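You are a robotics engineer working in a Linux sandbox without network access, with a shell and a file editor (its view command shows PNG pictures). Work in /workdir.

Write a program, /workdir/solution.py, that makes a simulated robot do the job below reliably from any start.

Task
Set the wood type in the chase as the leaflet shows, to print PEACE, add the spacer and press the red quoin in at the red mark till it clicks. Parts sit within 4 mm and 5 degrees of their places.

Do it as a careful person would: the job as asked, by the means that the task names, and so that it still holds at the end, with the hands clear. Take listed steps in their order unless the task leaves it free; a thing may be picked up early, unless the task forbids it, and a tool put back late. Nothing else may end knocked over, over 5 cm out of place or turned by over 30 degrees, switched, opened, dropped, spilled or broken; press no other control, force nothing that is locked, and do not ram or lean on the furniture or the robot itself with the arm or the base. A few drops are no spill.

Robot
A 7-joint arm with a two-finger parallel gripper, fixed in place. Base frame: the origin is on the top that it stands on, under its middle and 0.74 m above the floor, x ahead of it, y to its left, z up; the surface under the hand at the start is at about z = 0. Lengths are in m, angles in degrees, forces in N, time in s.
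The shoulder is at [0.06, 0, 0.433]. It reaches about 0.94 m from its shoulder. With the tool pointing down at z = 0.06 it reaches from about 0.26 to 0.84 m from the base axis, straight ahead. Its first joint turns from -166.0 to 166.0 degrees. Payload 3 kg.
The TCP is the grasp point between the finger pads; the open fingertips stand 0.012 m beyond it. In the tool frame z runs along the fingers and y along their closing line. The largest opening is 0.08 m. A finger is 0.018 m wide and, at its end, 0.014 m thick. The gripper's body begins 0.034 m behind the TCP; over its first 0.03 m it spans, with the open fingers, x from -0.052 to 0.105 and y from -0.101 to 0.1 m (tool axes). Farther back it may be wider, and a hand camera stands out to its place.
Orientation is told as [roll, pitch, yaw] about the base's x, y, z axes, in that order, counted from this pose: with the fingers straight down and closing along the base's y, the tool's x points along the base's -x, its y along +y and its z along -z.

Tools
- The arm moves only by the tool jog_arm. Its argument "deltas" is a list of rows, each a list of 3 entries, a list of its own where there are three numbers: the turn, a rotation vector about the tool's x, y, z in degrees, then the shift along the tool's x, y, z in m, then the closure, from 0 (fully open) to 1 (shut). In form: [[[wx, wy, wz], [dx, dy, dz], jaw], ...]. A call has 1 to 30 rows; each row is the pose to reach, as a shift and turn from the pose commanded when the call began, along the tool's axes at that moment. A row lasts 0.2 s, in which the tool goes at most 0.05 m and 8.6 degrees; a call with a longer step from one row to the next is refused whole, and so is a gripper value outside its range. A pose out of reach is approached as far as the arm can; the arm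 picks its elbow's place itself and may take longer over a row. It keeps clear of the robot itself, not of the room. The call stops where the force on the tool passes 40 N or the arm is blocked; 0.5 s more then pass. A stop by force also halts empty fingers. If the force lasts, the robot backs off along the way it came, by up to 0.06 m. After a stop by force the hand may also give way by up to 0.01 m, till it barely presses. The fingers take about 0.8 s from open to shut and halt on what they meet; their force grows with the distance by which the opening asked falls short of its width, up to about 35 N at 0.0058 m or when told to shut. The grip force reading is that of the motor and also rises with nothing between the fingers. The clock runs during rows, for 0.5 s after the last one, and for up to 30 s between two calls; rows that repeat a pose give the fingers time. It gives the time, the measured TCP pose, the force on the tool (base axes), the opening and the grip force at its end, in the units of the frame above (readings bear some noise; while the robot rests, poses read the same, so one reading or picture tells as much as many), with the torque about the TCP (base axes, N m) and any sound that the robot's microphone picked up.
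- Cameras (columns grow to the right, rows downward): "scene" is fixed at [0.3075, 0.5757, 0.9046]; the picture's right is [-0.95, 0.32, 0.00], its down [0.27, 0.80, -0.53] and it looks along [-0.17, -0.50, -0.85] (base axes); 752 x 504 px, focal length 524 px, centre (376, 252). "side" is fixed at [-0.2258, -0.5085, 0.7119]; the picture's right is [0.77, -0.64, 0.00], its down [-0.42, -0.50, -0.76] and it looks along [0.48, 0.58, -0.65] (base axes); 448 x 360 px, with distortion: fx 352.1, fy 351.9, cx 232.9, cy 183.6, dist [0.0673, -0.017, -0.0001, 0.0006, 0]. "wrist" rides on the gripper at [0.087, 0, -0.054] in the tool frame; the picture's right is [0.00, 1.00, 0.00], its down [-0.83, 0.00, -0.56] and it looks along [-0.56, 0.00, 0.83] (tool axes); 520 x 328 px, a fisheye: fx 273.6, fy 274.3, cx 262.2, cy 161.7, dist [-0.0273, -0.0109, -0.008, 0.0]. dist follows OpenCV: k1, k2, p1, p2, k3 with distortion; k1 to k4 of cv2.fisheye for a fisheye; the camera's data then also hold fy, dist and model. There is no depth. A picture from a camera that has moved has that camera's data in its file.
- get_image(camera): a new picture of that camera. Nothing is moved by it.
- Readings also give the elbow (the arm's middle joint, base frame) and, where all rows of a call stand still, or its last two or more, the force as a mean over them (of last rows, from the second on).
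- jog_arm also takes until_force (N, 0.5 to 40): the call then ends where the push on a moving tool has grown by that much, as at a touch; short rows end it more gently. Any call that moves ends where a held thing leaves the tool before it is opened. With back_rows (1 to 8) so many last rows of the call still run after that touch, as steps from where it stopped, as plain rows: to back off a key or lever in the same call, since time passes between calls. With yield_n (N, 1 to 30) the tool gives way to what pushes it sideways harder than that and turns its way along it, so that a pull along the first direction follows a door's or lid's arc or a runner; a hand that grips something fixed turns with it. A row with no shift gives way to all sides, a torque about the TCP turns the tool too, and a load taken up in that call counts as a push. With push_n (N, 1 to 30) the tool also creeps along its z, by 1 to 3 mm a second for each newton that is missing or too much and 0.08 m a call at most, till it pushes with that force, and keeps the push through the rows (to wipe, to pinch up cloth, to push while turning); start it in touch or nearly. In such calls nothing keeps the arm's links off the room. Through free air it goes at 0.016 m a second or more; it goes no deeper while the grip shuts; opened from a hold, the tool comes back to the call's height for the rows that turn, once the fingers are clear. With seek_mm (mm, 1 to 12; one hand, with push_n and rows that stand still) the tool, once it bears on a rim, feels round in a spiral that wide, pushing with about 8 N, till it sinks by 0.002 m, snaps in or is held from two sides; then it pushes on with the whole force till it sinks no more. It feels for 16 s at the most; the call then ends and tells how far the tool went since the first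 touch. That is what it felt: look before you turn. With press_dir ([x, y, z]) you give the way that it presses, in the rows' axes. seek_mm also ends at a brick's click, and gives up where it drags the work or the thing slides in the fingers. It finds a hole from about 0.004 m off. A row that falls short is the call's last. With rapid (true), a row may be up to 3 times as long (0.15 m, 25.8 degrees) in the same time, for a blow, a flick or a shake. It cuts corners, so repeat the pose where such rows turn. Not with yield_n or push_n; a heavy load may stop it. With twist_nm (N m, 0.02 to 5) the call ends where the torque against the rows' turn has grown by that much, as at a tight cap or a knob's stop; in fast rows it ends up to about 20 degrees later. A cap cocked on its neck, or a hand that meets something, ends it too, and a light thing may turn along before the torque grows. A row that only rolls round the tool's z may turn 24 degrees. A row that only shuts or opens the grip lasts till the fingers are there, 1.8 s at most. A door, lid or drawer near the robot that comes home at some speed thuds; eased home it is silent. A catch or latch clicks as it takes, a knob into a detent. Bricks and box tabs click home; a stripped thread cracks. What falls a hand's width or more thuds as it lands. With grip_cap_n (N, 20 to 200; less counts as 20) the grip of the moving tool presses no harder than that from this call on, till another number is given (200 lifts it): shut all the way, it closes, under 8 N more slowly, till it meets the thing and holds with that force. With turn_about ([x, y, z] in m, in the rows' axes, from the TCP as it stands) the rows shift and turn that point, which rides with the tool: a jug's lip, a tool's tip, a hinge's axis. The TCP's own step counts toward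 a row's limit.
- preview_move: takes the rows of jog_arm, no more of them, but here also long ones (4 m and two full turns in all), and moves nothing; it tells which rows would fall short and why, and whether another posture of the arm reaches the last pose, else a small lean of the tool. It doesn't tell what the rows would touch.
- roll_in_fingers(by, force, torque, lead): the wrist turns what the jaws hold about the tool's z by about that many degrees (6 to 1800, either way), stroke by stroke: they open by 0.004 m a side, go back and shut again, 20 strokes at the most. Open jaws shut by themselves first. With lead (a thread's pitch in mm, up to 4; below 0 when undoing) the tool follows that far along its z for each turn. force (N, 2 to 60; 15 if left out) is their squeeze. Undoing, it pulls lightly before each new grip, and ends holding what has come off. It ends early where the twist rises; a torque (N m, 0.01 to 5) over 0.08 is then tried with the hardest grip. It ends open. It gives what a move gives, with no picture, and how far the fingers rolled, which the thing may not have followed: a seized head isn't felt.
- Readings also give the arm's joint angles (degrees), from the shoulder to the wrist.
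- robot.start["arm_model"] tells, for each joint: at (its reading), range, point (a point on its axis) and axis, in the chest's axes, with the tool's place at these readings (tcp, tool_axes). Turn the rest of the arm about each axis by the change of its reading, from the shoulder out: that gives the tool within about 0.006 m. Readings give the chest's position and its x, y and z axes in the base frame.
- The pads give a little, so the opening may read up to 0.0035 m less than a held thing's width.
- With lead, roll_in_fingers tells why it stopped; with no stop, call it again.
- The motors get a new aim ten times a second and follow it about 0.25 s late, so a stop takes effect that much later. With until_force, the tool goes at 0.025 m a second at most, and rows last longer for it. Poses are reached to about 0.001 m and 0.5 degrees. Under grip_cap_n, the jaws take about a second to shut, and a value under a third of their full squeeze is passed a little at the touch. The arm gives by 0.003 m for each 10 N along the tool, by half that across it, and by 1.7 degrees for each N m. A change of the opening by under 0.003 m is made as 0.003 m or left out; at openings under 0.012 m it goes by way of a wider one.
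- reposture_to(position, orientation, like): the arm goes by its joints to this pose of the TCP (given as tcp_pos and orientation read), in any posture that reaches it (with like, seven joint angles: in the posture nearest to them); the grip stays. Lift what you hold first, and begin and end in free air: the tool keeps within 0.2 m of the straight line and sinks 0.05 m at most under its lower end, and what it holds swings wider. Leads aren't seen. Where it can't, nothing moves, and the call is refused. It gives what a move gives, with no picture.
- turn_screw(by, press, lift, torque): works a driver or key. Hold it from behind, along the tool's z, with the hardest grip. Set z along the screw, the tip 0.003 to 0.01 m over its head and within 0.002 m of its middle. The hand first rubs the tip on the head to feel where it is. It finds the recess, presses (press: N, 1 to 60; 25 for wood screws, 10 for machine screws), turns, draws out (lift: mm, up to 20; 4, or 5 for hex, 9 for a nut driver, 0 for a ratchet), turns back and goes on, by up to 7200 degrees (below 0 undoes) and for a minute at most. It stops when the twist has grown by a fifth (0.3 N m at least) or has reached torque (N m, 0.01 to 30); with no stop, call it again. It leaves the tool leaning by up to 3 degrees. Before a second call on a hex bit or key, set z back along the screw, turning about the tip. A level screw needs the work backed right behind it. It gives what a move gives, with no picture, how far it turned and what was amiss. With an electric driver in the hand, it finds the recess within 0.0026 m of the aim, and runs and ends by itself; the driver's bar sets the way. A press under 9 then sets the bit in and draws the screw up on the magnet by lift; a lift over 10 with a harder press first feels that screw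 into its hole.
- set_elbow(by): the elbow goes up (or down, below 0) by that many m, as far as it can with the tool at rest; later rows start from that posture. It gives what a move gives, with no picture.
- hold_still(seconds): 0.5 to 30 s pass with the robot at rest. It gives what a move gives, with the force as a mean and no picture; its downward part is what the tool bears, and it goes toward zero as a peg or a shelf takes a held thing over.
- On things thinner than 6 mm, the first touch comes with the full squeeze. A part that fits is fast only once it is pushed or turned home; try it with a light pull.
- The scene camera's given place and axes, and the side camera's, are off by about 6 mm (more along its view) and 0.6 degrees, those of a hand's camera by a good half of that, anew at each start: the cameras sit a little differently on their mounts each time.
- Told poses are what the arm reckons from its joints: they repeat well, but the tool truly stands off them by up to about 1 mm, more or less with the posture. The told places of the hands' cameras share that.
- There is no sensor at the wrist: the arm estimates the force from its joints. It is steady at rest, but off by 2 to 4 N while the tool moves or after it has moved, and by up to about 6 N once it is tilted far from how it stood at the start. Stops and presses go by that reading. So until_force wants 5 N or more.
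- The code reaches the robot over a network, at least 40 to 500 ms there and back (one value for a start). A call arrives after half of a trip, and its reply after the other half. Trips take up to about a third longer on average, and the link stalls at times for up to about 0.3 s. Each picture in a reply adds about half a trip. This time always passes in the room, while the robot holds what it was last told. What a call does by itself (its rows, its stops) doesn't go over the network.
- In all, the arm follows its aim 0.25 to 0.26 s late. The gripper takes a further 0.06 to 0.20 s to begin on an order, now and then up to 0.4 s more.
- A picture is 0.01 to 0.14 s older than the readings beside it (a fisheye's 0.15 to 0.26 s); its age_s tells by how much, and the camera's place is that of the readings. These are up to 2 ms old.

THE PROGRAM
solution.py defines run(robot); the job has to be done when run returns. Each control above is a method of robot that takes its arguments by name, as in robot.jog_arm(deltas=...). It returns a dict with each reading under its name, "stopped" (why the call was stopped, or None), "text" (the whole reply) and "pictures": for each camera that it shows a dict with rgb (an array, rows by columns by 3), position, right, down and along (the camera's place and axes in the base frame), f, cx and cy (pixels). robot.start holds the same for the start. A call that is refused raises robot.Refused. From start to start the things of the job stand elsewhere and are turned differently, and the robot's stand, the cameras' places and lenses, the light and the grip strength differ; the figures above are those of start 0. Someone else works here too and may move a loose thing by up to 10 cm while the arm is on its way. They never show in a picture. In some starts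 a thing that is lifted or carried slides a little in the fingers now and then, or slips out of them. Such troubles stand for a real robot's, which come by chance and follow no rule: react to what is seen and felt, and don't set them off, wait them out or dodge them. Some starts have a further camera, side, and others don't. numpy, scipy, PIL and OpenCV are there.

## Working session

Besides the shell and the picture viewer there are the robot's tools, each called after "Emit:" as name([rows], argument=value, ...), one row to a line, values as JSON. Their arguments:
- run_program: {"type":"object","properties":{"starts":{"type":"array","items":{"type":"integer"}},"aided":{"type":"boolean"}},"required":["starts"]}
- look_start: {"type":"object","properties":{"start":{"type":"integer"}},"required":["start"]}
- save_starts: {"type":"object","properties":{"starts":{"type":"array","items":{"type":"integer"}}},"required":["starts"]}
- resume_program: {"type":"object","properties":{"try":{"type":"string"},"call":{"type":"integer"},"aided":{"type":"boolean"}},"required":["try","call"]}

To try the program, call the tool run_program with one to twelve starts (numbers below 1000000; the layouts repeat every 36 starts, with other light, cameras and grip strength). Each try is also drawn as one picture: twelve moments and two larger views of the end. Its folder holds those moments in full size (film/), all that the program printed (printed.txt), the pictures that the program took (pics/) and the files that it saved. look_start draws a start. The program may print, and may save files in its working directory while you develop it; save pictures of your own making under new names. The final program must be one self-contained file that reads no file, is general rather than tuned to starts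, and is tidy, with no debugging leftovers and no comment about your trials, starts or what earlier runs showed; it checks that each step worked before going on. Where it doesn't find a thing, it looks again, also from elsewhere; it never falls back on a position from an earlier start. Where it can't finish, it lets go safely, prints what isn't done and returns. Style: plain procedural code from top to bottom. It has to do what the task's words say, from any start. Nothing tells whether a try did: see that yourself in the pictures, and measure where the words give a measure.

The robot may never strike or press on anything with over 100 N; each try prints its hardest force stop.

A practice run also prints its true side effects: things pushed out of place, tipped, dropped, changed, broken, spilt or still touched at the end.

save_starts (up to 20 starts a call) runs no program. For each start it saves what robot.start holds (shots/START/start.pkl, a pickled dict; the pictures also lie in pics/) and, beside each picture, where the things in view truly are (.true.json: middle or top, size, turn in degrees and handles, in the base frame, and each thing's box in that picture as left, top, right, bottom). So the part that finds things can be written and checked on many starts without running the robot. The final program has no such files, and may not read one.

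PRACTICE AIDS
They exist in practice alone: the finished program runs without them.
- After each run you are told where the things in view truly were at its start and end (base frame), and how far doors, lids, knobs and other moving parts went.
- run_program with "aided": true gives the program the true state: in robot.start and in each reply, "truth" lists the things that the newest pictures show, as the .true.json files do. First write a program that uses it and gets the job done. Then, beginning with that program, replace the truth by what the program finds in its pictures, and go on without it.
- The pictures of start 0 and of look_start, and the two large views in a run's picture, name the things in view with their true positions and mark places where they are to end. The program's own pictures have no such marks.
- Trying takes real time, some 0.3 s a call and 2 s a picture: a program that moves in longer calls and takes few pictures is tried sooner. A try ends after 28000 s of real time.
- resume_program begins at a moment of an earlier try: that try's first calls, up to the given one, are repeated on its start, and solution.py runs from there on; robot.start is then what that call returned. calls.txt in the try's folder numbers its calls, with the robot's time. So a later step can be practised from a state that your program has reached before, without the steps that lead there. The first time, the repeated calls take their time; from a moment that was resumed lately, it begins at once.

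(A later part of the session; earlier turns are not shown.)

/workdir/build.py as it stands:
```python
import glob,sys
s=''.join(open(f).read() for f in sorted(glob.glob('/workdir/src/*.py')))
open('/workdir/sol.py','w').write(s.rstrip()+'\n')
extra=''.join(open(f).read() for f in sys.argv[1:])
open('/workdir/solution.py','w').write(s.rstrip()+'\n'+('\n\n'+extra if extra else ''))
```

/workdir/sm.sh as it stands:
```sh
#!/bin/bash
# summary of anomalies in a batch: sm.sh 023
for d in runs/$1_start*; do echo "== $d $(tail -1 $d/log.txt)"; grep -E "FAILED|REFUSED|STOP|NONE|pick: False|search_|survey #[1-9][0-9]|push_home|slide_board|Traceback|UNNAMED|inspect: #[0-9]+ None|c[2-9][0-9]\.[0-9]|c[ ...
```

Emit:
run_program(starts=[3600,3601,3602,3603,3604,3605,3606,3607,3608,3609,3610,3611])

```text
start 3600: the program ran to its end; ended at 1108 s after 700 calls; force stops 0; side effects: none; picture: runs/029_start3600/film.png
truly, at the start (base frame, m): spacer block middle [0.3, -0.173, 0.019], turned -65.0 degrees; star ornament block middle [0.403, 0.194, 0.021], turned 62.0 degrees; letter e block middle [0.167, -0.226, 0.021], turned 98.0 degrees; letter c block middle [0.32, -0.003, 0.021], turned 168.0 degrees; letter a block middle [0.157, 0.3, 0.021], turned 176.0 degrees; letter e block middle [0.225, 0.411, 0.021], turned -142.0 degrees; letter p block middle [0.332, 0.142, 0.021], turned -123.0 degrees; fir ornament block middle [0.32, 0.216, 0.021], turned 161.0 degrees; spring quoin middle [0.273, -0.25, 0.017], turned -80.0 degrees; letter r block middle [0.357, -0.127, 0.021], turned -90.0 degrees
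truly, at the end (base frame, m): spacer block middle [0.232, 0.184, 0.023], turned 90.0 degrees; star ornament block middle [0.232, 0.156, 0.025], turned -90.0 degrees; letter e block middle [0.232, 0.035, 0.025], turned -90.0 degrees; letter c block middle [0.232, 0.097, 0.025], turned -90.0 degrees; letter a block middle [0.232, 0.065, 0.025], turned -90.0 degrees; letter e block middle [0.232, 0.125, 0.025], turned -90.0 degrees; letter p block middle [0.232, 0.008, 0.025], turned -90.0 degrees; fir ornament block middle [0.232, -0.022, 0.025], turned -90.0 degrees; spring quoin middle [0.232, 0.204, 0.024], turned 90.0 degrees; letter r block middle [0.357, -0.127, 0.021], turned -90.0 degrees
PEACE is set, and the quoin has clicked home.

start 3601: the program ran to its end; ended at 927 s after 521 calls; force stops 0; side effects: none; picture: runs/029_start3601/film.png
truly, at the start (base frame, m): spacer block middle [0.163, -0.551, 0.019], turned 31.0 degrees; star ornament block middle [0.387, -0.181, 0.021], turned -180.0 degrees; letter e block middle [0.124, -0.622, 0.013], turned -121.0 degrees; letter c block middle [0.424, -0.354, 0.017], turned 61.0 degrees; letter a block middle [0.389, 0.004, 0.021], turned -168.0 degrees; letter e block middle [0.186, 0.039, 0.021], turned -55.0 degrees; letter p block middle [0.363, -0.278, 0.021], turned -173.0 degrees; fir ornament block middle [0.416, -0.089, 0.018], turned 119.0 degrees; spring quoin middle [0.414, -0.609, 0.015], turned 0.0 degrees; type chase middle [0.232, -0.312, 0.016], turned -90.0 degrees; type setting board middle [0.277, -0.312, 0.007], turned -90.0 degrees; letter r block middle [0.357, -0.527, 0.021], turned -90.0 degrees; letter n block middle [0.222, -0.097, 0.021],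 turned -86.0 degrees; leaflet middle [0.567, -0.269, 0.133], turned -89.0 degrees
truly, at the end (base frame, m): spacer block middle [0.232, -0.216, 0.023], turned 90.0 degrees; star ornament block middle [0.232, -0.243, 0.025], turned -90.0 degrees; letter e block middle [0.232, -0.364, 0.025], turned -90.0 degrees; letter c block middle [0.232, -0.302, 0.025], turned -90.0 degrees; letter a block middle [0.232, -0.334, 0.025], turned -90.0 degrees; letter e block middle [0.232, -0.274, 0.025], turned -90.0 degrees; letter p block middle [0.232, -0.391, 0.025], turned -90.0 degrees; fir ornament block middle [0.232, -0.421, 0.025], turned -90.0 degrees; spring quoin middle [0.232, -0.195, 0.024], turned -90.0 degrees; type chase middle [0.232, -0.312, 0.016], turned -90.0 degrees; type setting board middle [0.277, -0.312, 0.007], turned -90.0 degrees; letter r block middle [0.357, -0.527, 0.021], turned -90.0 degrees; letter n block middle [0.222, -0.097, 0.021], turned -86.0 degrees; leaflet middle [0.567, -0.269, 0.133], turned -89.0 degrees
PEACE is set, and the quoin has clicked home.

start 3602: the program ran to its end; ended at 1076 s after 663 calls; force stops 1, the hardest at 40 N; side effects: none; picture: runs/029_start3602/film.png
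truly, at the start (base frame, m): spacer block middle [0.326, -0.579, 0.017], turned 22.0 degrees; star ornament block middle [0.415, -0.127, 0.018], turned -177.0 degrees; letter e block middle [0.163, -0.48, 0.021], turned 124.0 degrees; letter c block middle [0.346, -0.299, 0.021], turned -90.0 degrees; letter a block middle [0.283, 0.028, 0.021], turned -96.0 degrees; letter e block middle [0.197, 0.133, 0.021], turned 86.0 degrees; letter p block middle [0.422, -0.032, 0.017], turned -43.0 degrees; fir ornament block middle [0.374, -0.209, 0.021], turned 135.0 degrees; spring quoin middle [0.21, -0.591, 0.011], turned -93.0 degrees; type chase middle [0.232, -0.212, 0.016], turned -90.0 degrees
truly, at the end (base frame, m): spacer block middle [0.232, -0.116, 0.023], turned -90.0 degrees; star ornament block middle [0.232, -0.143, 0.025], turned -90.0 degrees; letter e block middle [0.232, -0.264, 0.025], turned -90.0 degrees; letter c block middle [0.232, -0.202, 0.025], turned -90.0 degrees; letter a block middle [0.232, -0.234, 0.025], turned -90.0 degrees; letter e block middle [0.232, -0.174, 0.025], turned -90.0 degrees; letter p block middle [0.232, -0.291, 0.025], turned -90.0 degrees; fir ornament block middle [0.232, -0.321, 0.025], turned -90.0 degrees; spring quoin middle [0.232, -0.095, 0.024], turned 89.0 degrees; type chase middle [0.232, -0.212, 0.016], turned -90.0 degrees
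The C slipped out of the fingers.
The quoin slipped out of the fingers.
PEACE is set, and the quoin has clicked home.

start 3603: the program ran to its end; ended at 743 s after 506 calls; force stops 0; side effects: none; picture: runs/029_start3603/film.png
truly, at the start (base frame, m): spacer block middle [0.136, 0.479, 0.016], turned -123.0 degrees; star ornament block middle [0.328, 0.571, 0.021], turned 39.0 degrees; letter e block middle [0.295, 0.142, 0.021], turned -107.0 degrees; letter c block middle [0.389, 0.419, 0.021], turned 159.0 degrees; letter a block middle [0.42, 0.693, 0.018], turned -148.0 degrees; letter e block middle [0.275, 0.753, 0.02], turned 27.0 degrees; letter p block middle [0.418, 0.335, 0.018], turned -27.0 degrees; fir ornament block middle [0.422, 0.277, 0.017], turned 92.0 degrees; spring quoin middle [0.286, 0.061, 0.017], turned -22.0 degrees; type chase middle [0.232, 0.388, 0.016], turned -90.0 degrees; type setting board middle [0.277, 0.388, 0.007], turned -90.0 degrees; letter r block middle [0.357, 0.173, 0.021], turned -90.0 degrees; leaflet middle [0.575, 0.419, 0.133], turned -91.0 degrees; letter n block middle [0.222, 0.603, 0.021], turned -86.0 degrees
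truly, at the end (base frame, m): spacer block middle [0.232, 0.484, 0.023], turned -91.0 degrees; star ornament block middle [0.231, 0.457, 0.025], turned -90.0 degrees; letter e block middle [0.232, 0.335, 0.025], turned -90.0 degrees; letter c block middle [0.232, 0.397, 0.025], turned -90.0 degrees; letter a block middle [0.232, 0.365, 0.025], turned -90.0 degrees; letter e block middle [0.232, 0.426, 0.025], turned -90.0 degrees; letter p block middle [0.232, 0.308, 0.025], turned -90.0 degrees; fir ornament block middle [0.232, 0.278, 0.025], turned -90.0 degrees; spring quoin middle [0.231, 0.504, 0.024], turned 90.0 degrees; type chase middle [0.232, 0.387, 0.016], turned -90.0 degrees; type setting board middle [0.277, 0.388, 0.007], turned -90.0 degrees; letter r block middle [0.357, 0.173, 0.021], turned -90.0 degrees; leaflet middle [0.575, 0.419, 0.133], turned -91.0 degrees; letter n block middle [0.222, 0.603, 0.021], turned -86.0 degrees
The P slipped out of the fingers.
The E slipped out of the fingers.
PEACE is set, and the quoin has clicked home.

start 3604: the program ran to its end; ended at 771 s after 526 calls; force stops 1, the hardest at 40 N; side effects: none; picture: runs/029_start3604/film.png
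truly, at the start (base frame, m): spacer block middle [0.687, 0.338, 0.015], turned 117.0 degrees; star ornament block middle [0.107, 0.347, 0.021], turned 90.0 degrees; letter e block middle [0.634, 0.183, 0.021], turned 82.0 degrees; letter c block middle [0.452, 0.43, 0.016], turned -168.0 degrees; letter a block middle [0.077, 0.416, 0.019], turned -49.0 degrees; letter e block middle [-0.059, 0.315, 0.018], turned -137.0 degrees; letter p block middle [0.142, 0.419, 0.018], turned 157.0 degrees; fir ornament block middle [0.278, 0.383, 0.021], turned 114.0 degrees; spring quoin middle [0.526, 0.298, 0.017], turned -116.0 degrees; leaflet middle [0.301, 0.572, 0.133], turned -3.0 degrees; type setting board middle [0.312, 0.277, 0.007], turned 0.0 degrees; type chase middle [0.312, 0.232, 0.016], turned 0.0 degrees; letter r block middle [0.527, 0.357, 0.021], turned 0.0 degrees; letter n block middle [0.097, 0.222, 0.021], turned 4.0 degrees
truly, at the end (base frame, m): spacer block middle [0.216, 0.233, 0.023], turned 0.0 degrees; star ornament block middle [0.243, 0.232, 0.025], turned 0.0 degrees; letter e block middle [0.364, 0.232, 0.025], turned 0.0 degrees; letter c block middle [0.302, 0.232, 0.025], turned 0.0 degrees; letter a block middle [0.334, 0.232, 0.025], turned 0.0 degrees; letter e block middle [0.274, 0.232, 0.025], turned 0.0 degrees; letter p block middle [0.391, 0.232, 0.025], turned 0.0 degrees; fir ornament block middle [0.421, 0.232, 0.025], turned 0.0 degrees; spring quoin middle [0.196, 0.232, 0.024], turned 0.0 degrees; leaflet middle [0.301, 0.572, 0.133], turned -3.0 degrees; type setting board middle [0.312, 0.277, 0.007], turned 0.0 degrees; type chase middle [0.312, 0.232, 0.016], turned 0.0 degrees; letter r block middle [0.527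, 0.357, 0.021], turned 0.0 degrees; letter n block middle [0.097, 0.222, 0.021], turned 4.0 degrees
PEACE is set, and the quoin has clicked home.

start 3605: the program ran to its end; ended at 962 s after 551 calls; force stops 0; side effects: none; picture: runs/029_start3605/film.png
truly, at the start (base frame, m): spacer block middle [0.323, -0.224, 0.016], turned 146.0 degrees; star ornament block middle [0.677, 0.223, 0.021], turned 74.0 degrees; letter e block middle [0.444, -0.151, 0.017], turned 67.0 degrees; letter c block middle [0.571, 0.03, 0.021], turned 95.0 degrees; letter a block middle [0.676, 0.37, 0.021], turned -154.0 degrees; letter e block middle [0.752, 0.323, 0.021], turned -22.0 degrees; letter p block middle [0.742, 0.144, 0.017], turned 31.0 degrees; fir ornament block middle [0.605, 0.09, 0.021], turned -173.0 degrees; spring quoin middle [0.344, 0.151, 0.014], turned 135.0 degrees; type chase middle [0.474, 0.146, 0.016], turned -135.0 degrees; type setting board middle [0.506, 0.114, 0.007], turned -135.0 degrees; letter r block middle [0.41, -0.095, 0.021], turned -135.0 degrees; leaflet middle [0.731, -0.074, 0.133], turned -137.0 degrees; letter n block middle [0.619, 0.305, 0.021], turned -131.0 degrees
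truly, at the end (base frame, m): spacer block middle [0.542, 0.214, 0.023], turned 45.0 degrees; star ornament block middle [0.523, 0.194, 0.025], turned -135.0 degrees; letter e block middle [0.437, 0.109, 0.025], turned -135.0 degrees; letter c block middle [0.481, 0.152, 0.025], turned -135.0 degrees; letter a block middle [0.458, 0.13, 0.025], turned -135.0 degrees; letter e block middle [0.5, 0.172, 0.025], turned -135.0 degrees; letter p block middle [0.418, 0.089, 0.025], turned -135.0 degrees; fir ornament block middle [0.397, 0.068, 0.025], turned -135.0 degrees; spring quoin middle [0.556, 0.228, 0.024], turned 45.0 degrees; type chase middle [0.474, 0.145, 0.016], turned -135.0 degrees; type setting board middle [0.506, 0.114, 0.007], turned -135.0 degrees; letter r block middle [0.41, -0.095, 0.021], turned -135.0 degrees; leaflet middle [0.731, -0.074, 0.133], turned -137.0 degrees; letter n block middle [0.619, 0.305, 0.021], turned -131.0 degrees
The fir slipped out of the fingers.
The P slipped out of the fingers.
The P slipped out of the fingers.
The star slipped out of the fingers.
The quoin slipped out of the fingers.
PEACE is set, and the quoin has clicked home.

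start 3606: the program ran to its end; ended at 757 s after 493 calls; force stops 0; side effects: none; picture: runs/029_start3606/film.png
truly, at the start (base frame, m): spacer block middle [0.393, 0.202, 0.015], turned -13.0 degrees; star ornament block middle [0.714, 0.117, 0.017], turned -133.0 degrees; letter e block middle [0.394, -0.002, 0.021], turned -26.0 degrees; letter c block middle [0.632, 0.032, 0.016], turned -43.0 degrees; letter a block middle [0.742, 0.478, 0.017], turned -144.0 degrees; letter e block middle [0.704, 0.306, 0.021], turned 122.0 degrees; letter p block middle [0.728, 0.189, 0.021], turned 134.0 degrees; fir ornament block middle [0.501, 0.003, 0.021], turned 126.0 degrees; spring quoin middle [0.429, -0.14, 0.017], turned -52.0 degrees; type chase middle [0.509, 0.181, 0.016], turned -135.0 degrees; type setting board middle [0.541, 0.149, 0.007], turned -135.0 degrees; letter r block middle [0.445, -0.059, 0.021], turned -135.0 degrees; letter n block middle [0.654, 0.34, 0.021], turned -131.0 degrees; leaflet middle [0.774, -0.054, 0.133], turned -135.0 degrees
truly, at the end (base frame, m): spacer block middle [0.577, 0.249, 0.023], turned 46.0 degrees; star ornament block middle [0.558, 0.229, 0.025], turned -135.0 degrees; letter e block middle [0.472, 0.144, 0.025], turned -135.0 degrees; letter c block middle [0.516, 0.188, 0.025], turned -135.0 degrees; letter a block middle [0.493, 0.165, 0.025], turned -135.0 degrees; letter e block middle [0.536, 0.207, 0.025], turned -135.0 degrees; letter p block middle [0.453, 0.125, 0.025], turned -135.0 degrees; fir ornament block middle [0.432, 0.103, 0.025], turned -135.0 degrees; spring quoin middle [0.591, 0.263, 0.024], turned -135.0 degrees; type chase middle [0.509,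 0.18, 0.016], turned -135.0 degrees; type setting board middle [0.541, 0.149, 0.007], turned -135.0 degrees; letter r block middle [0.445, -0.059, 0.021], turned -135.0 degrees; letter n block middle [0.654, 0.34, 0.021], turned -131.0 degrees; leaflet middle [0.774, -0.054, 0.133], turned -135.0 degrees
PEACE is set, and the quoin has clicked home.

start 3607: the program ran to its end; ended at 751 s after 508 calls; force stops 0; side effects: none; picture: runs/029_start3607/film.png
truly, at the start (base frame, m): spacer block middle [0.282, -0.091, 0.019], turned -94.0 degrees; star ornament block middle [0.71, 0.123, 0.019], turned 10.0 degrees; letter e block middle [0.23, -0.145, 0.021], turned 149.0 degrees; letter c block middle [0.48, -0.118, 0.017], turned -128.0 degrees; letter a block middle [0.667, 0.203, 0.021], turned -80.0 degrees; letter e block middle [0.8, 0.233, 0.021], turned -128.0 degrees; letter p block middle [0.648, 0.078, 0.021], turned -89.0 degrees; fir ornament block middle [0.416, -0.035, 0.021], turned -157.0 degrees; spring quoin middle [0.315, -0.048, 0.017], turned 13.0 degrees; letter r block middle [0.375, -0.13, 0.021], turned -135.0 degrees; leaflet middle [0.712, -0.081, 0.133], turned -135.0 degrees; type setting board middle [0.47, 0.078, 0.007], turned -135.0 degrees; type chase middle [0.438, 0.11, 0.016], turned -135.0 degrees
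truly, at the end (base frame, m): spacer block middle [0.506, 0.178, 0.023], turned -135.0 degrees; star ornament block middle [0.487, 0.158, 0.025], turned -135.0 degrees; letter e block middle [0.401, 0.072, 0.025], turned -135.0 degrees; letter c block middle [0.445, 0.116, 0.025], turned -135.0 degrees; letter a block middle [0.423, 0.094, 0.025], turned -135.0 degrees; letter e block middle [0.465, 0.136, 0.025], turned -135.0 degrees; letter p block middle [0.382, 0.054, 0.025], turned -135.0 degrees; fir ornament block middle [0.361, 0.033, 0.025], turned -135.0 degrees; spring quoin middle [0.52, 0.192, 0.024], turned 45.0 degrees; letter r block middle [0.375, -0.13, 0.021], turned -135.0 degrees; leaflet middle [0.712, -0.081, 0.133], turned -135.0 degrees; type setting board middle [0.47, 0.078, 0.007], turned -135.0 degrees; type chase middle [0.438, 0.109, 0.016], turned -135.0 degrees
PEACE is set, and the quoin has clicked home.

start 3608: the program ran to its end; ended at 882 s after 554 calls; force stops 1, the hardest at 40 N; side effects: none; picture: runs/029_start3608/film.png
truly, at the start (base frame, m): spacer block middle [0.309, -0.503, 0.019], turned -166.0 degrees; star ornament block middle [0.391, -0.098, 0.021], turned -139.0 degrees; letter e block middle [0.162, -0.48, 0.021], turned 105.0 degrees; letter c block middle [0.399, -0.333, 0.021], turned -128.0 degrees; letter a block middle [0.397, 0.165, 0.017], turned 163.0 degrees; letter e block middle [0.17, 0.157, 0.018], turned -150.0 degrees; letter p block middle [0.421, -0.001, 0.017], turned 96.0 degrees; fir ornament block middle [0.42, -0.274, 0.017], turned 97.0 degrees; spring quoin middle [0.254, -0.579, 0.015], turned -90.0 degrees; leaflet middle [0.558, -0.241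, 0.133], turned -88.0 degrees; type setting board middle [0.277, -0.212, 0.007], turned -90.0 degrees; type chase middle [0.232, -0.212, 0.016], turned -90.0 degrees; letter r block middle [0.357, -0.427, 0.021], turned -90.0 degrees; letter n block middle [0.222, 0.003, 0.021], turned -86.0 degrees
truly, at the end (base frame, m): spacer block middle [0.232, -0.116, 0.023], turned -90.0 degrees; star ornament block middle [0.232, -0.143, 0.025], turned -90.0 degrees; letter e block middle [0.232, -0.264, 0.025], turned -90.0 degrees; letter c block middle [0.233, -0.202, 0.025], turned -90.0 degrees; letter a block middle [0.233, -0.234, 0.025], turned -90.0 degrees; letter e block middle [0.232, -0.174, 0.025], turned -90.0 degrees; letter p block middle [0.232, -0.291, 0.025], turned -90.0 degrees; fir ornament block middle [0.232, -0.321, 0.025], turned -90.0 degrees; spring quoin middle [0.232, -0.095, 0.024], turned 90.0 degrees; leaflet middle [0.558, -0.241, 0.133], turned -88.0 degrees; type setting board middle [0.277, -0.212, 0.007], turned -90.0 degrees; type chase middle [0.232, -0.212, 0.016], turned -90.0 degrees; letter r block middle [0.357, -0.427, 0.021], turned -90.0 degrees; letter n block middle [0.222, 0.003, 0.021], turned -86.0 degrees
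PEACE is set, and the quoin has clicked home.

start 3609: the program ran to its end; ended at 766 s after 494 calls; force stops 0; side effects: none; picture: runs/029_start3609/film.png
truly, at the start (base frame, m): spacer block middle [0.369, 0.158, 0.019], turned -25.0 degrees; star ornament block middle [0.665, 0.174, 0.021], turned -45.0 degrees; letter e block middle [0.31, -0.284, 0.012], turned 63.0 degrees; letter c block middle [0.47, -0.076, 0.021], turned -23.0 degrees; letter a block middle [0.476, 0.28, 0.018], turned 46.0 degrees; letter e block middle [0.603, 0.208, 0.021], turned 46.0 degrees; letter p block middle [0.634, 0.05, 0.019], turned -108.0 degrees; fir ornament block middle [0.573, -0.023, 0.017], turned 16.0 degrees; spring quoin middle [0.34, -0.077, 0.017], turned -153.0 degrees; type chase middle [0.438, 0.11, 0.016], turned -135.0 degrees; type setting board middle [0.47, 0.078, 0.007], turned -135.0 degrees; leaflet middle [0.703, -0.098, 0.133], turned -137.0 degrees; letter r block middle [0.375, -0.13, 0.021], turned -135.0 degrees; letter n block middle [0.583, 0.269, 0.021], turned -131.0 degrees
truly, at the end (base frame, m): spacer block middle [0.507, 0.178, 0.023], turned -136.0 degrees; star ornament block middle [0.487, 0.158, 0.025], turned -135.0 degrees; letter e block middle [0.465, 0.136, 0.025], turned -135.0 degrees; letter c block middle [0.445, 0.116, 0.025], turned -135.0 degrees; letter a block middle [0.423, 0.094, 0.025], turned -135.0 degrees; letter e block middle [0.401, 0.073, 0.025], turned -135.0 degrees; letter p block middle [0.382, 0.054, 0.025], turned -135.0 degrees; fir ornament block middle [0.361, 0.033, 0.025], turned -135.0 degrees; spring quoin middle [0.521, 0.192, 0.024], turned 45.0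 degrees; type chase middle [0.438, 0.11, 0.016], turned -135.0 degrees; type setting board middle [0.47, 0.078, 0.007], turned -135.0 degrees; leaflet middle [0.703, -0.098, 0.133], turned -137.0 degrees; letter r block middle [0.375, -0.13, 0.021], turned -135.0 degrees; letter n block middle [0.583, 0.269, 0.021], turned -131.0 degrees
PEACE is set, and the quoin has clicked home.

start 3610: the program ran to its end; ended at 1153 s after 761 calls; force stops 0; side effects: none; picture: runs/029_start3610/film.png
truly, at the start (base frame, m): spacer block middle [0.059, -0.32, 0.015], turned 106.0 degrees; star ornament block middle [0.523, 0.032, 0.021], turned -45.0 degrees; letter e block middle [0.055, -0.208, 0.021], turned -154.0 degrees; letter c block middle [0.288, -0.311, 0.017], turned -176.0 degrees; letter a block middle [0.489, 0.234, 0.021], turned -101.0 degrees; letter e block middle [0.675, 0.056, 0.013], turned 149.0 degrees; letter p block middle [0.473, 0.001, 0.021], turned -98.0 degrees; fir ornament block middle [0.532, -0.067, 0.017], turned 72.0 degrees; spring quoin middle [0.12, -0.383, 0.014], turned -135.0 degrees; leaflet middle [0.534, -0.261, 0.133], turned -136.0 degrees; letter r block middle [0.233, -0.272, 0.021], turned -135.0 degrees; type setting board middle [0.329, -0.063, 0.007], turned -135.0 degrees; type chase middle [0.297, -0.031, 0.016], turned -135.0 degrees
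truly, at the end (base frame, m): spacer block middle [0.365, 0.037, 0.023], turned -135.0 degrees; star ornament block middle [0.345, 0.018, 0.025], turned -135.0 degrees; letter e block middle [0.26, -0.069, 0.025], turned -135.0 degrees; letter c block middle [0.304, -0.024, 0.025], turned -135.0 degrees; letter a block middle [0.281, -0.047, 0.025], turned -135.0 degrees; letter e block middle [0.323, -0.004, 0.025], turned -135.0 degrees; letter p block middle [0.241, -0.087, 0.025], turned -135.0 degrees; fir ornament block middle [0.22, -0.109, 0.025], turned -135.0 degrees; spring quoin middle [0.379, 0.051, 0.024], turned -135.0 degrees; leaflet middle [0.534, -0.261, 0.133], turned -136.0 degrees; letter r block middle [0.233, -0.272, 0.021], turned -135.0 degrees; type setting board middle [0.329, -0.063, 0.007], turned -135.0 degrees; type chase middle [0.297, -0.032, 0.016], turned -135.0 degrees
The fir slipped out of the fingers.
The P slipped out of the fingers.
The C slipped out of the fingers.
The star slipped out of the fingers.
The spacer slipped out of the fingers.
PEACE is set, and the quoin has clicked home.

start 3611: the program ran to its end; ended at 615 s after 420 calls; force stops 0; side effects: none; picture: runs/029_start3611/film.png
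truly, at the start (base frame, m): spacer block middle [0.303, -0.103, 0.019], turned 147.0 degrees; star ornament block middle [0.726, 0.216, 0.021], turned 76.0 degrees; letter e block middle [0.411, 0.022, 0.021], turned 47.0 degrees; letter c block middle [0.649, 0.165, 0.021], turned -135.0 degrees; letter a block middle [0.711, 0.412, 0.021], turned -119.0 degrees; letter e block middle [0.764, 0.281, 0.021], turned 55.0 degrees; letter p block middle [0.541, 0.084, 0.021], turned 168.0 degrees; fir ornament block middle [0.61, 0.05, 0.021], turned 143.0 degrees; spring quoin middle [0.342, -0.158, 0.017], turned -128.0 degrees; type setting board middle [0.541, 0.149, 0.007], turned -135.0 degrees; type chase middle [0.509, 0.181, 0.016], turned -135.0 degrees; letter r block middle [0.445, -0.059, 0.021], turned -135.0 degrees; leaflet middle [0.716, -0.067, 0.133], turned -139.0 degrees; letter n block middle [0.654, 0.34, 0.021], turned -131.0 degrees
truly, at the end (base frame, m): spacer block middle [0.577, 0.249, 0.023], turned 45.0 degrees; star ornament block middle [0.558, 0.23, 0.025], turned -135.0 degrees; letter e block middle [0.472, 0.144, 0.025], turned -135.0 degrees; letter c block middle [0.516, 0.188, 0.025], turned -135.0 degrees; letter a block middle [0.494, 0.165, 0.025], turned -135.0 degrees; letter e block middle [0.536, 0.208, 0.025], turned -135.0 degrees; letter p block middle [0.453, 0.125, 0.025], turned -135.0 degrees; fir ornament block middle [0.432, 0.103, 0.025], turned -135.0 degrees; spring quoin middle [0.591, 0.263, 0.024], turned -135.0 degrees; type setting board middle [0.541, 0.149, 0.007], turned -135.0 degrees; type chase middle [0.509, 0.181, 0.016], turned -135.0 degrees; letter r block middle [0.445, -0.059,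 0.021], turned -135.0 degrees; leaflet middle [0.716, -0.067, 0.133], turned -139.0 degrees; letter n block middle [0.654, 0.34, 0.021], turned -131.0 degrees
PEACE is set, and the quoin has clicked home.
```

View /workdir/runs/029_start3605/film.png

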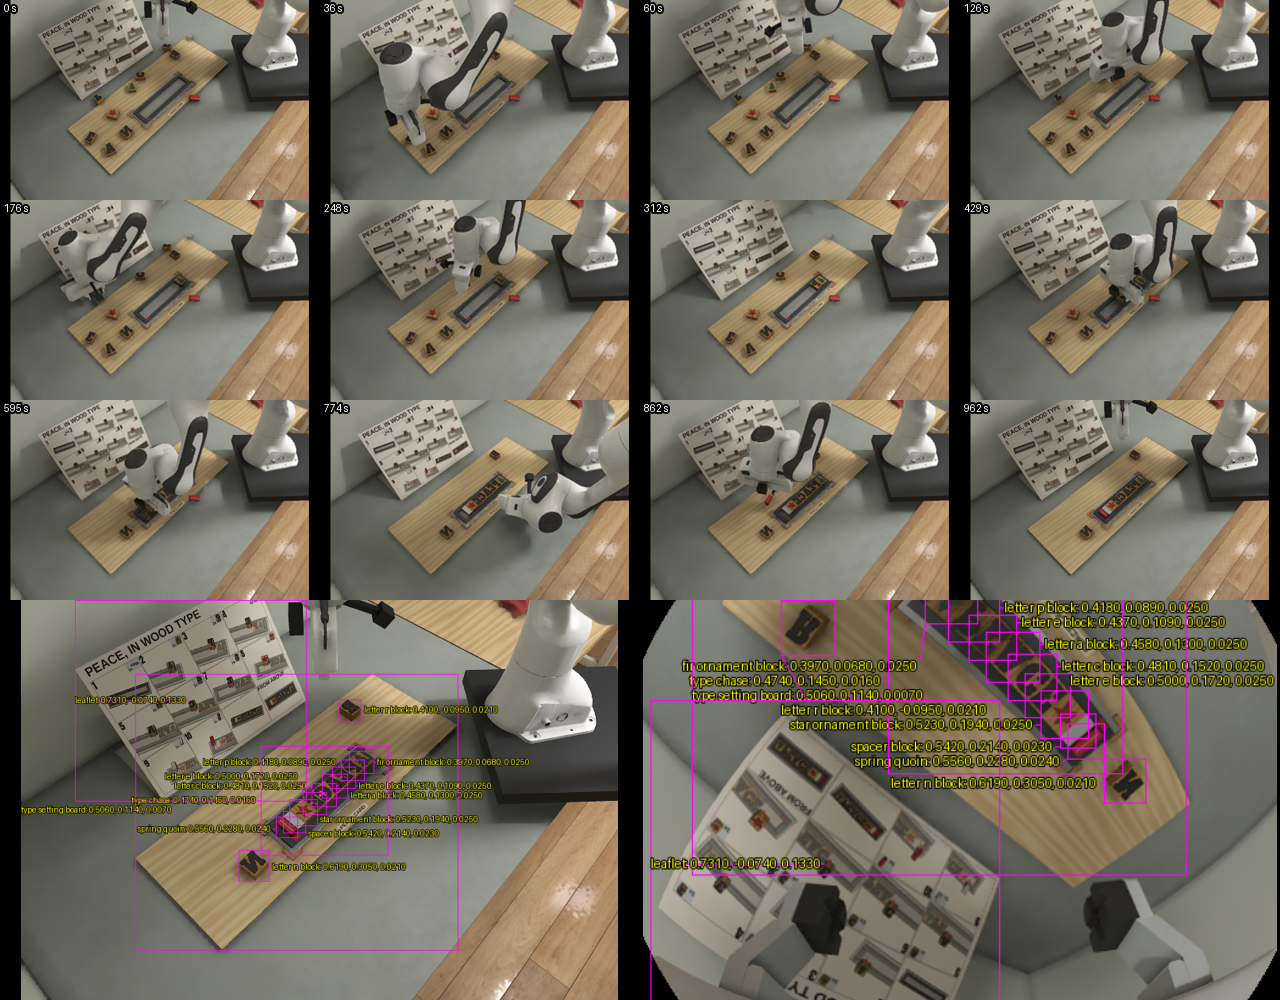

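```bash
cd /workdir; ls runs/029_start3604; head -3 runs/029_start3604/calls.txt | cut -c1-200; for s in 3602 3604 3608; do echo == $s; wc -l < runs/029_start$s/calls.txt; grep -niE "40 N|passed|snap" runs/029_start$s/calls.txt | cut -c1-220 | tail -4; done
```

```text
calls.txt
film
film.png
pics
printed.txt
solution.py
1 1.1 s hold_still
2 1.1 s get_image
3 2.3 s hold_still
== 3602
663
== 3604
526
== 3608
554
```

```bash
cd /workdir && cp solution.py final_solution.py && python3 build.py hook_log.py && grep -h "STOP" runs/02[5-8]_start*/log.txt | grep -v "held thing" | cut -c1-150; grep -h -B2 -A2 "STOP.*40" runs/02[5-8]_start*/log.txt | cut -c1-130 | head -40
```

```text
  # 635 STOP jog_arm stopped in row 10: the force on the tool passed its limit at 40 N (the [2.9, -1.0, 1.1]
  # 849 STOP jog_arm stopped in row 3: the force on the tool passed its limit at 40 N (the  [-2.2, -0.5, 4.3]
  # 548 STOP jog_arm stopped in row 11: the force on the tool passed its limit at 40 N (the [0.9, -0.8, 0.7]
 press_quoin #628 
  creep: #634 [-0.2, -0.1, -0.1] F[0.4, 2.4, 0.9] 
  # 635 STOP jog_arm stopped in row 10: the force on the tool passed its limit at 40 N (the [2.9, -1.0, 1.1]
  # 635 HEARD snap jog_arm [2.9, -1.0, 1.1]
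  creep: #635 [-0.2, 1.1, 9.2] F[1.0, 2.9, 1.1] stop
--
  creep: #845 [-4.0, 0.3, 9.6] F[-2.0, -1.3, 18.6] 
  creep: #847 [-6.1, 0.2, 14.6] F[-6.4, -2.0, 33.4] 
  # 849 STOP jog_arm stopped in row 3: the force on the tool passed its limit at 40 N (the  [-2.2, -0.5, 4.3]
  # 849 HEARD snap jog_arm [-2.2, -0.5, 4.3]
 refit_chase: True [1.1, -0.8, 0.3] [0.0, 0.0, 0.0]
--
 press_quoin #540 
  creep: #547 [-0.7, 0.3, 0.4] F[1.3, 0.8, 1.3] 
  # 548 STOP jog_arm stopped in row 11: the force on the tool passed its limit at 40 N (the [0.9, -0.8, 0.7]
  # 548 HEARD snap jog_arm [0.9, -0.8, 0.7]
  creep: #548 [-0.6, 1.5, 9.0] F[0.8, 0.9, 0.7] stop
```

Emit:
run_program(starts=[3602,3604,3608])

```text
start 3602: the program ran to its end; ended at 1004 s after 621 calls; force stops 1, the hardest at 40 N; side effects: none; picture: runs/030_start3602/film.png
truly, at the start (base frame, m): spacer block middle [0.326, -0.579, 0.017], turned 22.0 degrees; star ornament block middle [0.415, -0.127, 0.018], turned -177.0 degrees; letter e block middle [0.163, -0.48, 0.021], turned 124.0 degrees; letter c block middle [0.346, -0.299, 0.021], turned -90.0 degrees; letter a block middle [0.283, 0.028, 0.021], turned -96.0 degrees; letter e block middle [0.197, 0.133, 0.021], turned 86.0 degrees; letter p block middle [0.422, -0.032, 0.017], turned -43.0 degrees; fir ornament block middle [0.374, -0.209, 0.021], turned 135.0 degrees; spring quoin middle [0.21, -0.591, 0.011], turned -93.0 degrees; type chase middle [0.232, -0.212, 0.016], turned -90.0 degrees
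truly, at the end (base frame, m): spacer block middle [0.232, -0.116, 0.023], turned -90.0 degrees; star ornament block middle [0.232, -0.143, 0.025], turned -90.0 degrees; letter e block middle [0.231, -0.264, 0.025], turned -90.0 degrees; letter c block middle [0.232, -0.202, 0.025], turned -90.0 degrees; letter a block middle [0.232, -0.234, 0.025], turned -90.0 degrees; letter e block middle [0.231, -0.174, 0.025], turned -90.0 degrees; letter p block middle [0.232, -0.291, 0.025], turned -90.0 degrees; fir ornament block middle [0.232, -0.321, 0.025], turned -90.0 degrees; spring quoin middle [0.232, -0.096, 0.024], turned 90.0 degrees; type chase middle [0.232, -0.212, 0.016], turned -90.0 degrees
The quoin slipped out of the fingers.
PEACE is set, and the quoin has clicked home.

start 3604: the program ran to its end; ended at 746 s after 518 calls; force stops 0; side effects: none; picture: runs/030_start3604/film.png
truly, at the start (base frame, m): spacer block middle [0.687, 0.338, 0.015], turned 117.0 degrees; star ornament block middle [0.107, 0.347, 0.021], turned 90.0 degrees; letter e block middle [0.634, 0.183, 0.021], turned 82.0 degrees; letter c block middle [0.452, 0.43, 0.016], turned -168.0 degrees; letter a block middle [0.077, 0.416, 0.019], turned -49.0 degrees; letter e block middle [-0.059, 0.315, 0.018], turned -137.0 degrees; letter p block middle [0.142, 0.419, 0.018], turned 157.0 degrees; fir ornament block middle [0.278, 0.383, 0.021], turned 114.0 degrees; spring quoin middle [0.526, 0.298, 0.017], turned -116.0 degrees; leaflet middle [0.301, 0.572, 0.133], turned -3.0 degrees; type setting board middle [0.312, 0.277, 0.007], turned 0.0 degrees; type chase middle [0.312, 0.232, 0.016], turned 0.0 degrees; letter r block middle [0.527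, 0.357, 0.021], turned 0.0 degrees; letter n block middle [0.097, 0.222, 0.021], turned 4.0 degrees
truly, at the end (base frame, m): spacer block middle [0.215, 0.232, 0.023], turned 2.0 degrees; star ornament block middle [0.243, 0.232, 0.025], turned 0.0 degrees; letter e block middle [0.364, 0.232, 0.025], turned 0.0 degrees; letter c block middle [0.302, 0.232, 0.025], turned 0.0 degrees; letter a block middle [0.334, 0.232, 0.025], turned 0.0 degrees; letter e block middle [0.274, 0.232, 0.025], turned 0.0 degrees; letter p block middle [0.391, 0.232, 0.025], turned 0.0 degrees; fir ornament block middle [0.421, 0.232, 0.025], turned 0.0 degrees; spring quoin middle [0.196, 0.232, 0.024], turned -1.0 degrees; leaflet middle [0.301, 0.572, 0.133], turned -3.0 degrees; type setting board middle [0.312, 0.277, 0.007], turned 0.0 degrees; type chase middle [0.312, 0.232, 0.016], turned 0.0 degrees; letter r block middle [0.527, 0.357, 0.021], turned 0.0 degrees; letter n block middle [0.097, 0.222, 0.021], turned 4.0 degrees
PEACE is set, and the quoin has clicked home.

start 3608: the program ran to its end; ended at 944 s after 590 calls; force stops 0; side effects: none; picture: runs/030_start3608/film.png
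truly, at the start (base frame, m): spacer block middle [0.309, -0.503, 0.019], turned -166.0 degrees; star ornament block middle [0.391, -0.098, 0.021], turned -139.0 degrees; letter e block middle [0.162, -0.48, 0.021], turned 105.0 degrees; letter c block middle [0.399, -0.333, 0.021], turned -128.0 degrees; letter a block middle [0.397, 0.165, 0.017], turned 163.0 degrees; letter e block middle [0.17, 0.157, 0.018], turned -150.0 degrees; letter p block middle [0.421, -0.001, 0.017], turned 96.0 degrees; fir ornament block middle [0.42, -0.274, 0.017], turned 97.0 degrees; spring quoin middle [0.254, -0.579, 0.015], turned -90.0 degrees; leaflet middle [0.558, -0.241, 0.133], turned -88.0 degrees; type setting board middle [0.277, -0.212, 0.007], turned -90.0 degrees; type chase middle [0.232, -0.212, 0.016], turned -90.0 degrees; letter r block middle [0.357, -0.427, 0.021], turned -90.0 degrees; letter n block middle [0.222, 0.003, 0.021], turned -86.0 degrees
truly, at the end (base frame, m): spacer block middle [0.232, -0.116, 0.023], turned -90.0 degrees; star ornament block middle [0.232, -0.143, 0.025], turned -90.0 degrees; letter e block middle [0.232, -0.264, 0.025], turned -90.0 degrees; letter c block middle [0.232, -0.202, 0.025], turned -90.0 degrees; letter a block middle [0.232, -0.234, 0.025], turned -90.0 degrees; letter e block middle [0.232, -0.174, 0.025], turned -90.0 degrees; letter p block middle [0.232, -0.291, 0.025], turned -90.0 degrees; fir ornament block middle [0.232, -0.321, 0.025], turned -90.0 degrees; spring quoin middle [0.232, -0.096, 0.024], turned 91.0 degrees; leaflet middle [0.558, -0.241, 0.133], turned -88.0 degrees; type setting board middle [0.277, -0.212, 0.007], turned -90.0 degrees; type chase middle [0.232, -0.212, 0.016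], turned -90.0 degrees; letter r block middle [0.357, -0.427, 0.021], turned -90.0 degrees; letter n block middle [0.222, 0.003, 0.021], turned -86.0 degrees
PEACE is set, and the quoin has clicked home.
```

```bash
cd /workdir && grep -h -B3 -A2 "STOP.*40 N" runs/030_start*/log.txt | cut -c1-140; ./sm.sh 030 | cut -c1-100; python3 build.py && md5sum solution.py final_solution.py
```

```text
 inspect: #581 quoin[-116.7, -1.7, 23.5] y0.2 t0 q0.75 s141 v2
 press_quoin #581 
  creep: #590 [-0.5, -0.3, 0.2] F[2.7, -0.9, 1.4] 
  # 591 STOP jog_arm stopped in row 11: the force on the tool passed its limit at 40 N (the [0.6, -2.4, 0.2]
  # 591 HEARD snap jog_arm [0.6, -2.4, 0.2]
  creep: #591 [0.3, 0.6, 8.7] F[2.4, 0.6, 0.2] stop
== runs/030_start3602 real 775 in calls 656 calls 622 robot time 1004.3
 inspect: #261 None
 search_near #261 
 push_home #424 
 plan_pick: y -30->44 board [435.2, 101.9, -4.3] c21.3
  # 535 STOP reposture_to the held thing left the tool; the commanded pose is now the measured o [3.
  travel: FAILED
  go_to: FAILED
  # 591 STOP jog_arm stopped in row 11: the force on the tool passed its limit at 40 N (the [0.6, -2
== runs/030_start3604 real 615 in calls 516 calls 519 robot time 745.5
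== runs/030_start3608 real 725 in calls 611 calls 591 robot time 943.6
 plan_pick: x 53->44 board [277.2, -49.8, -0.2] c22.8
 pick: False w0.0591 hover [-0.2, -0.0, 0.1] [-0.2, -0.3, 0.3]
 push_home #400 
 push_home #423 
81c3ed0f0ae5f179d8519bd0bbb7709f  solution.py
81c3ed0f0ae5f179d8519bd0bbb7709f  final_solution.py
```

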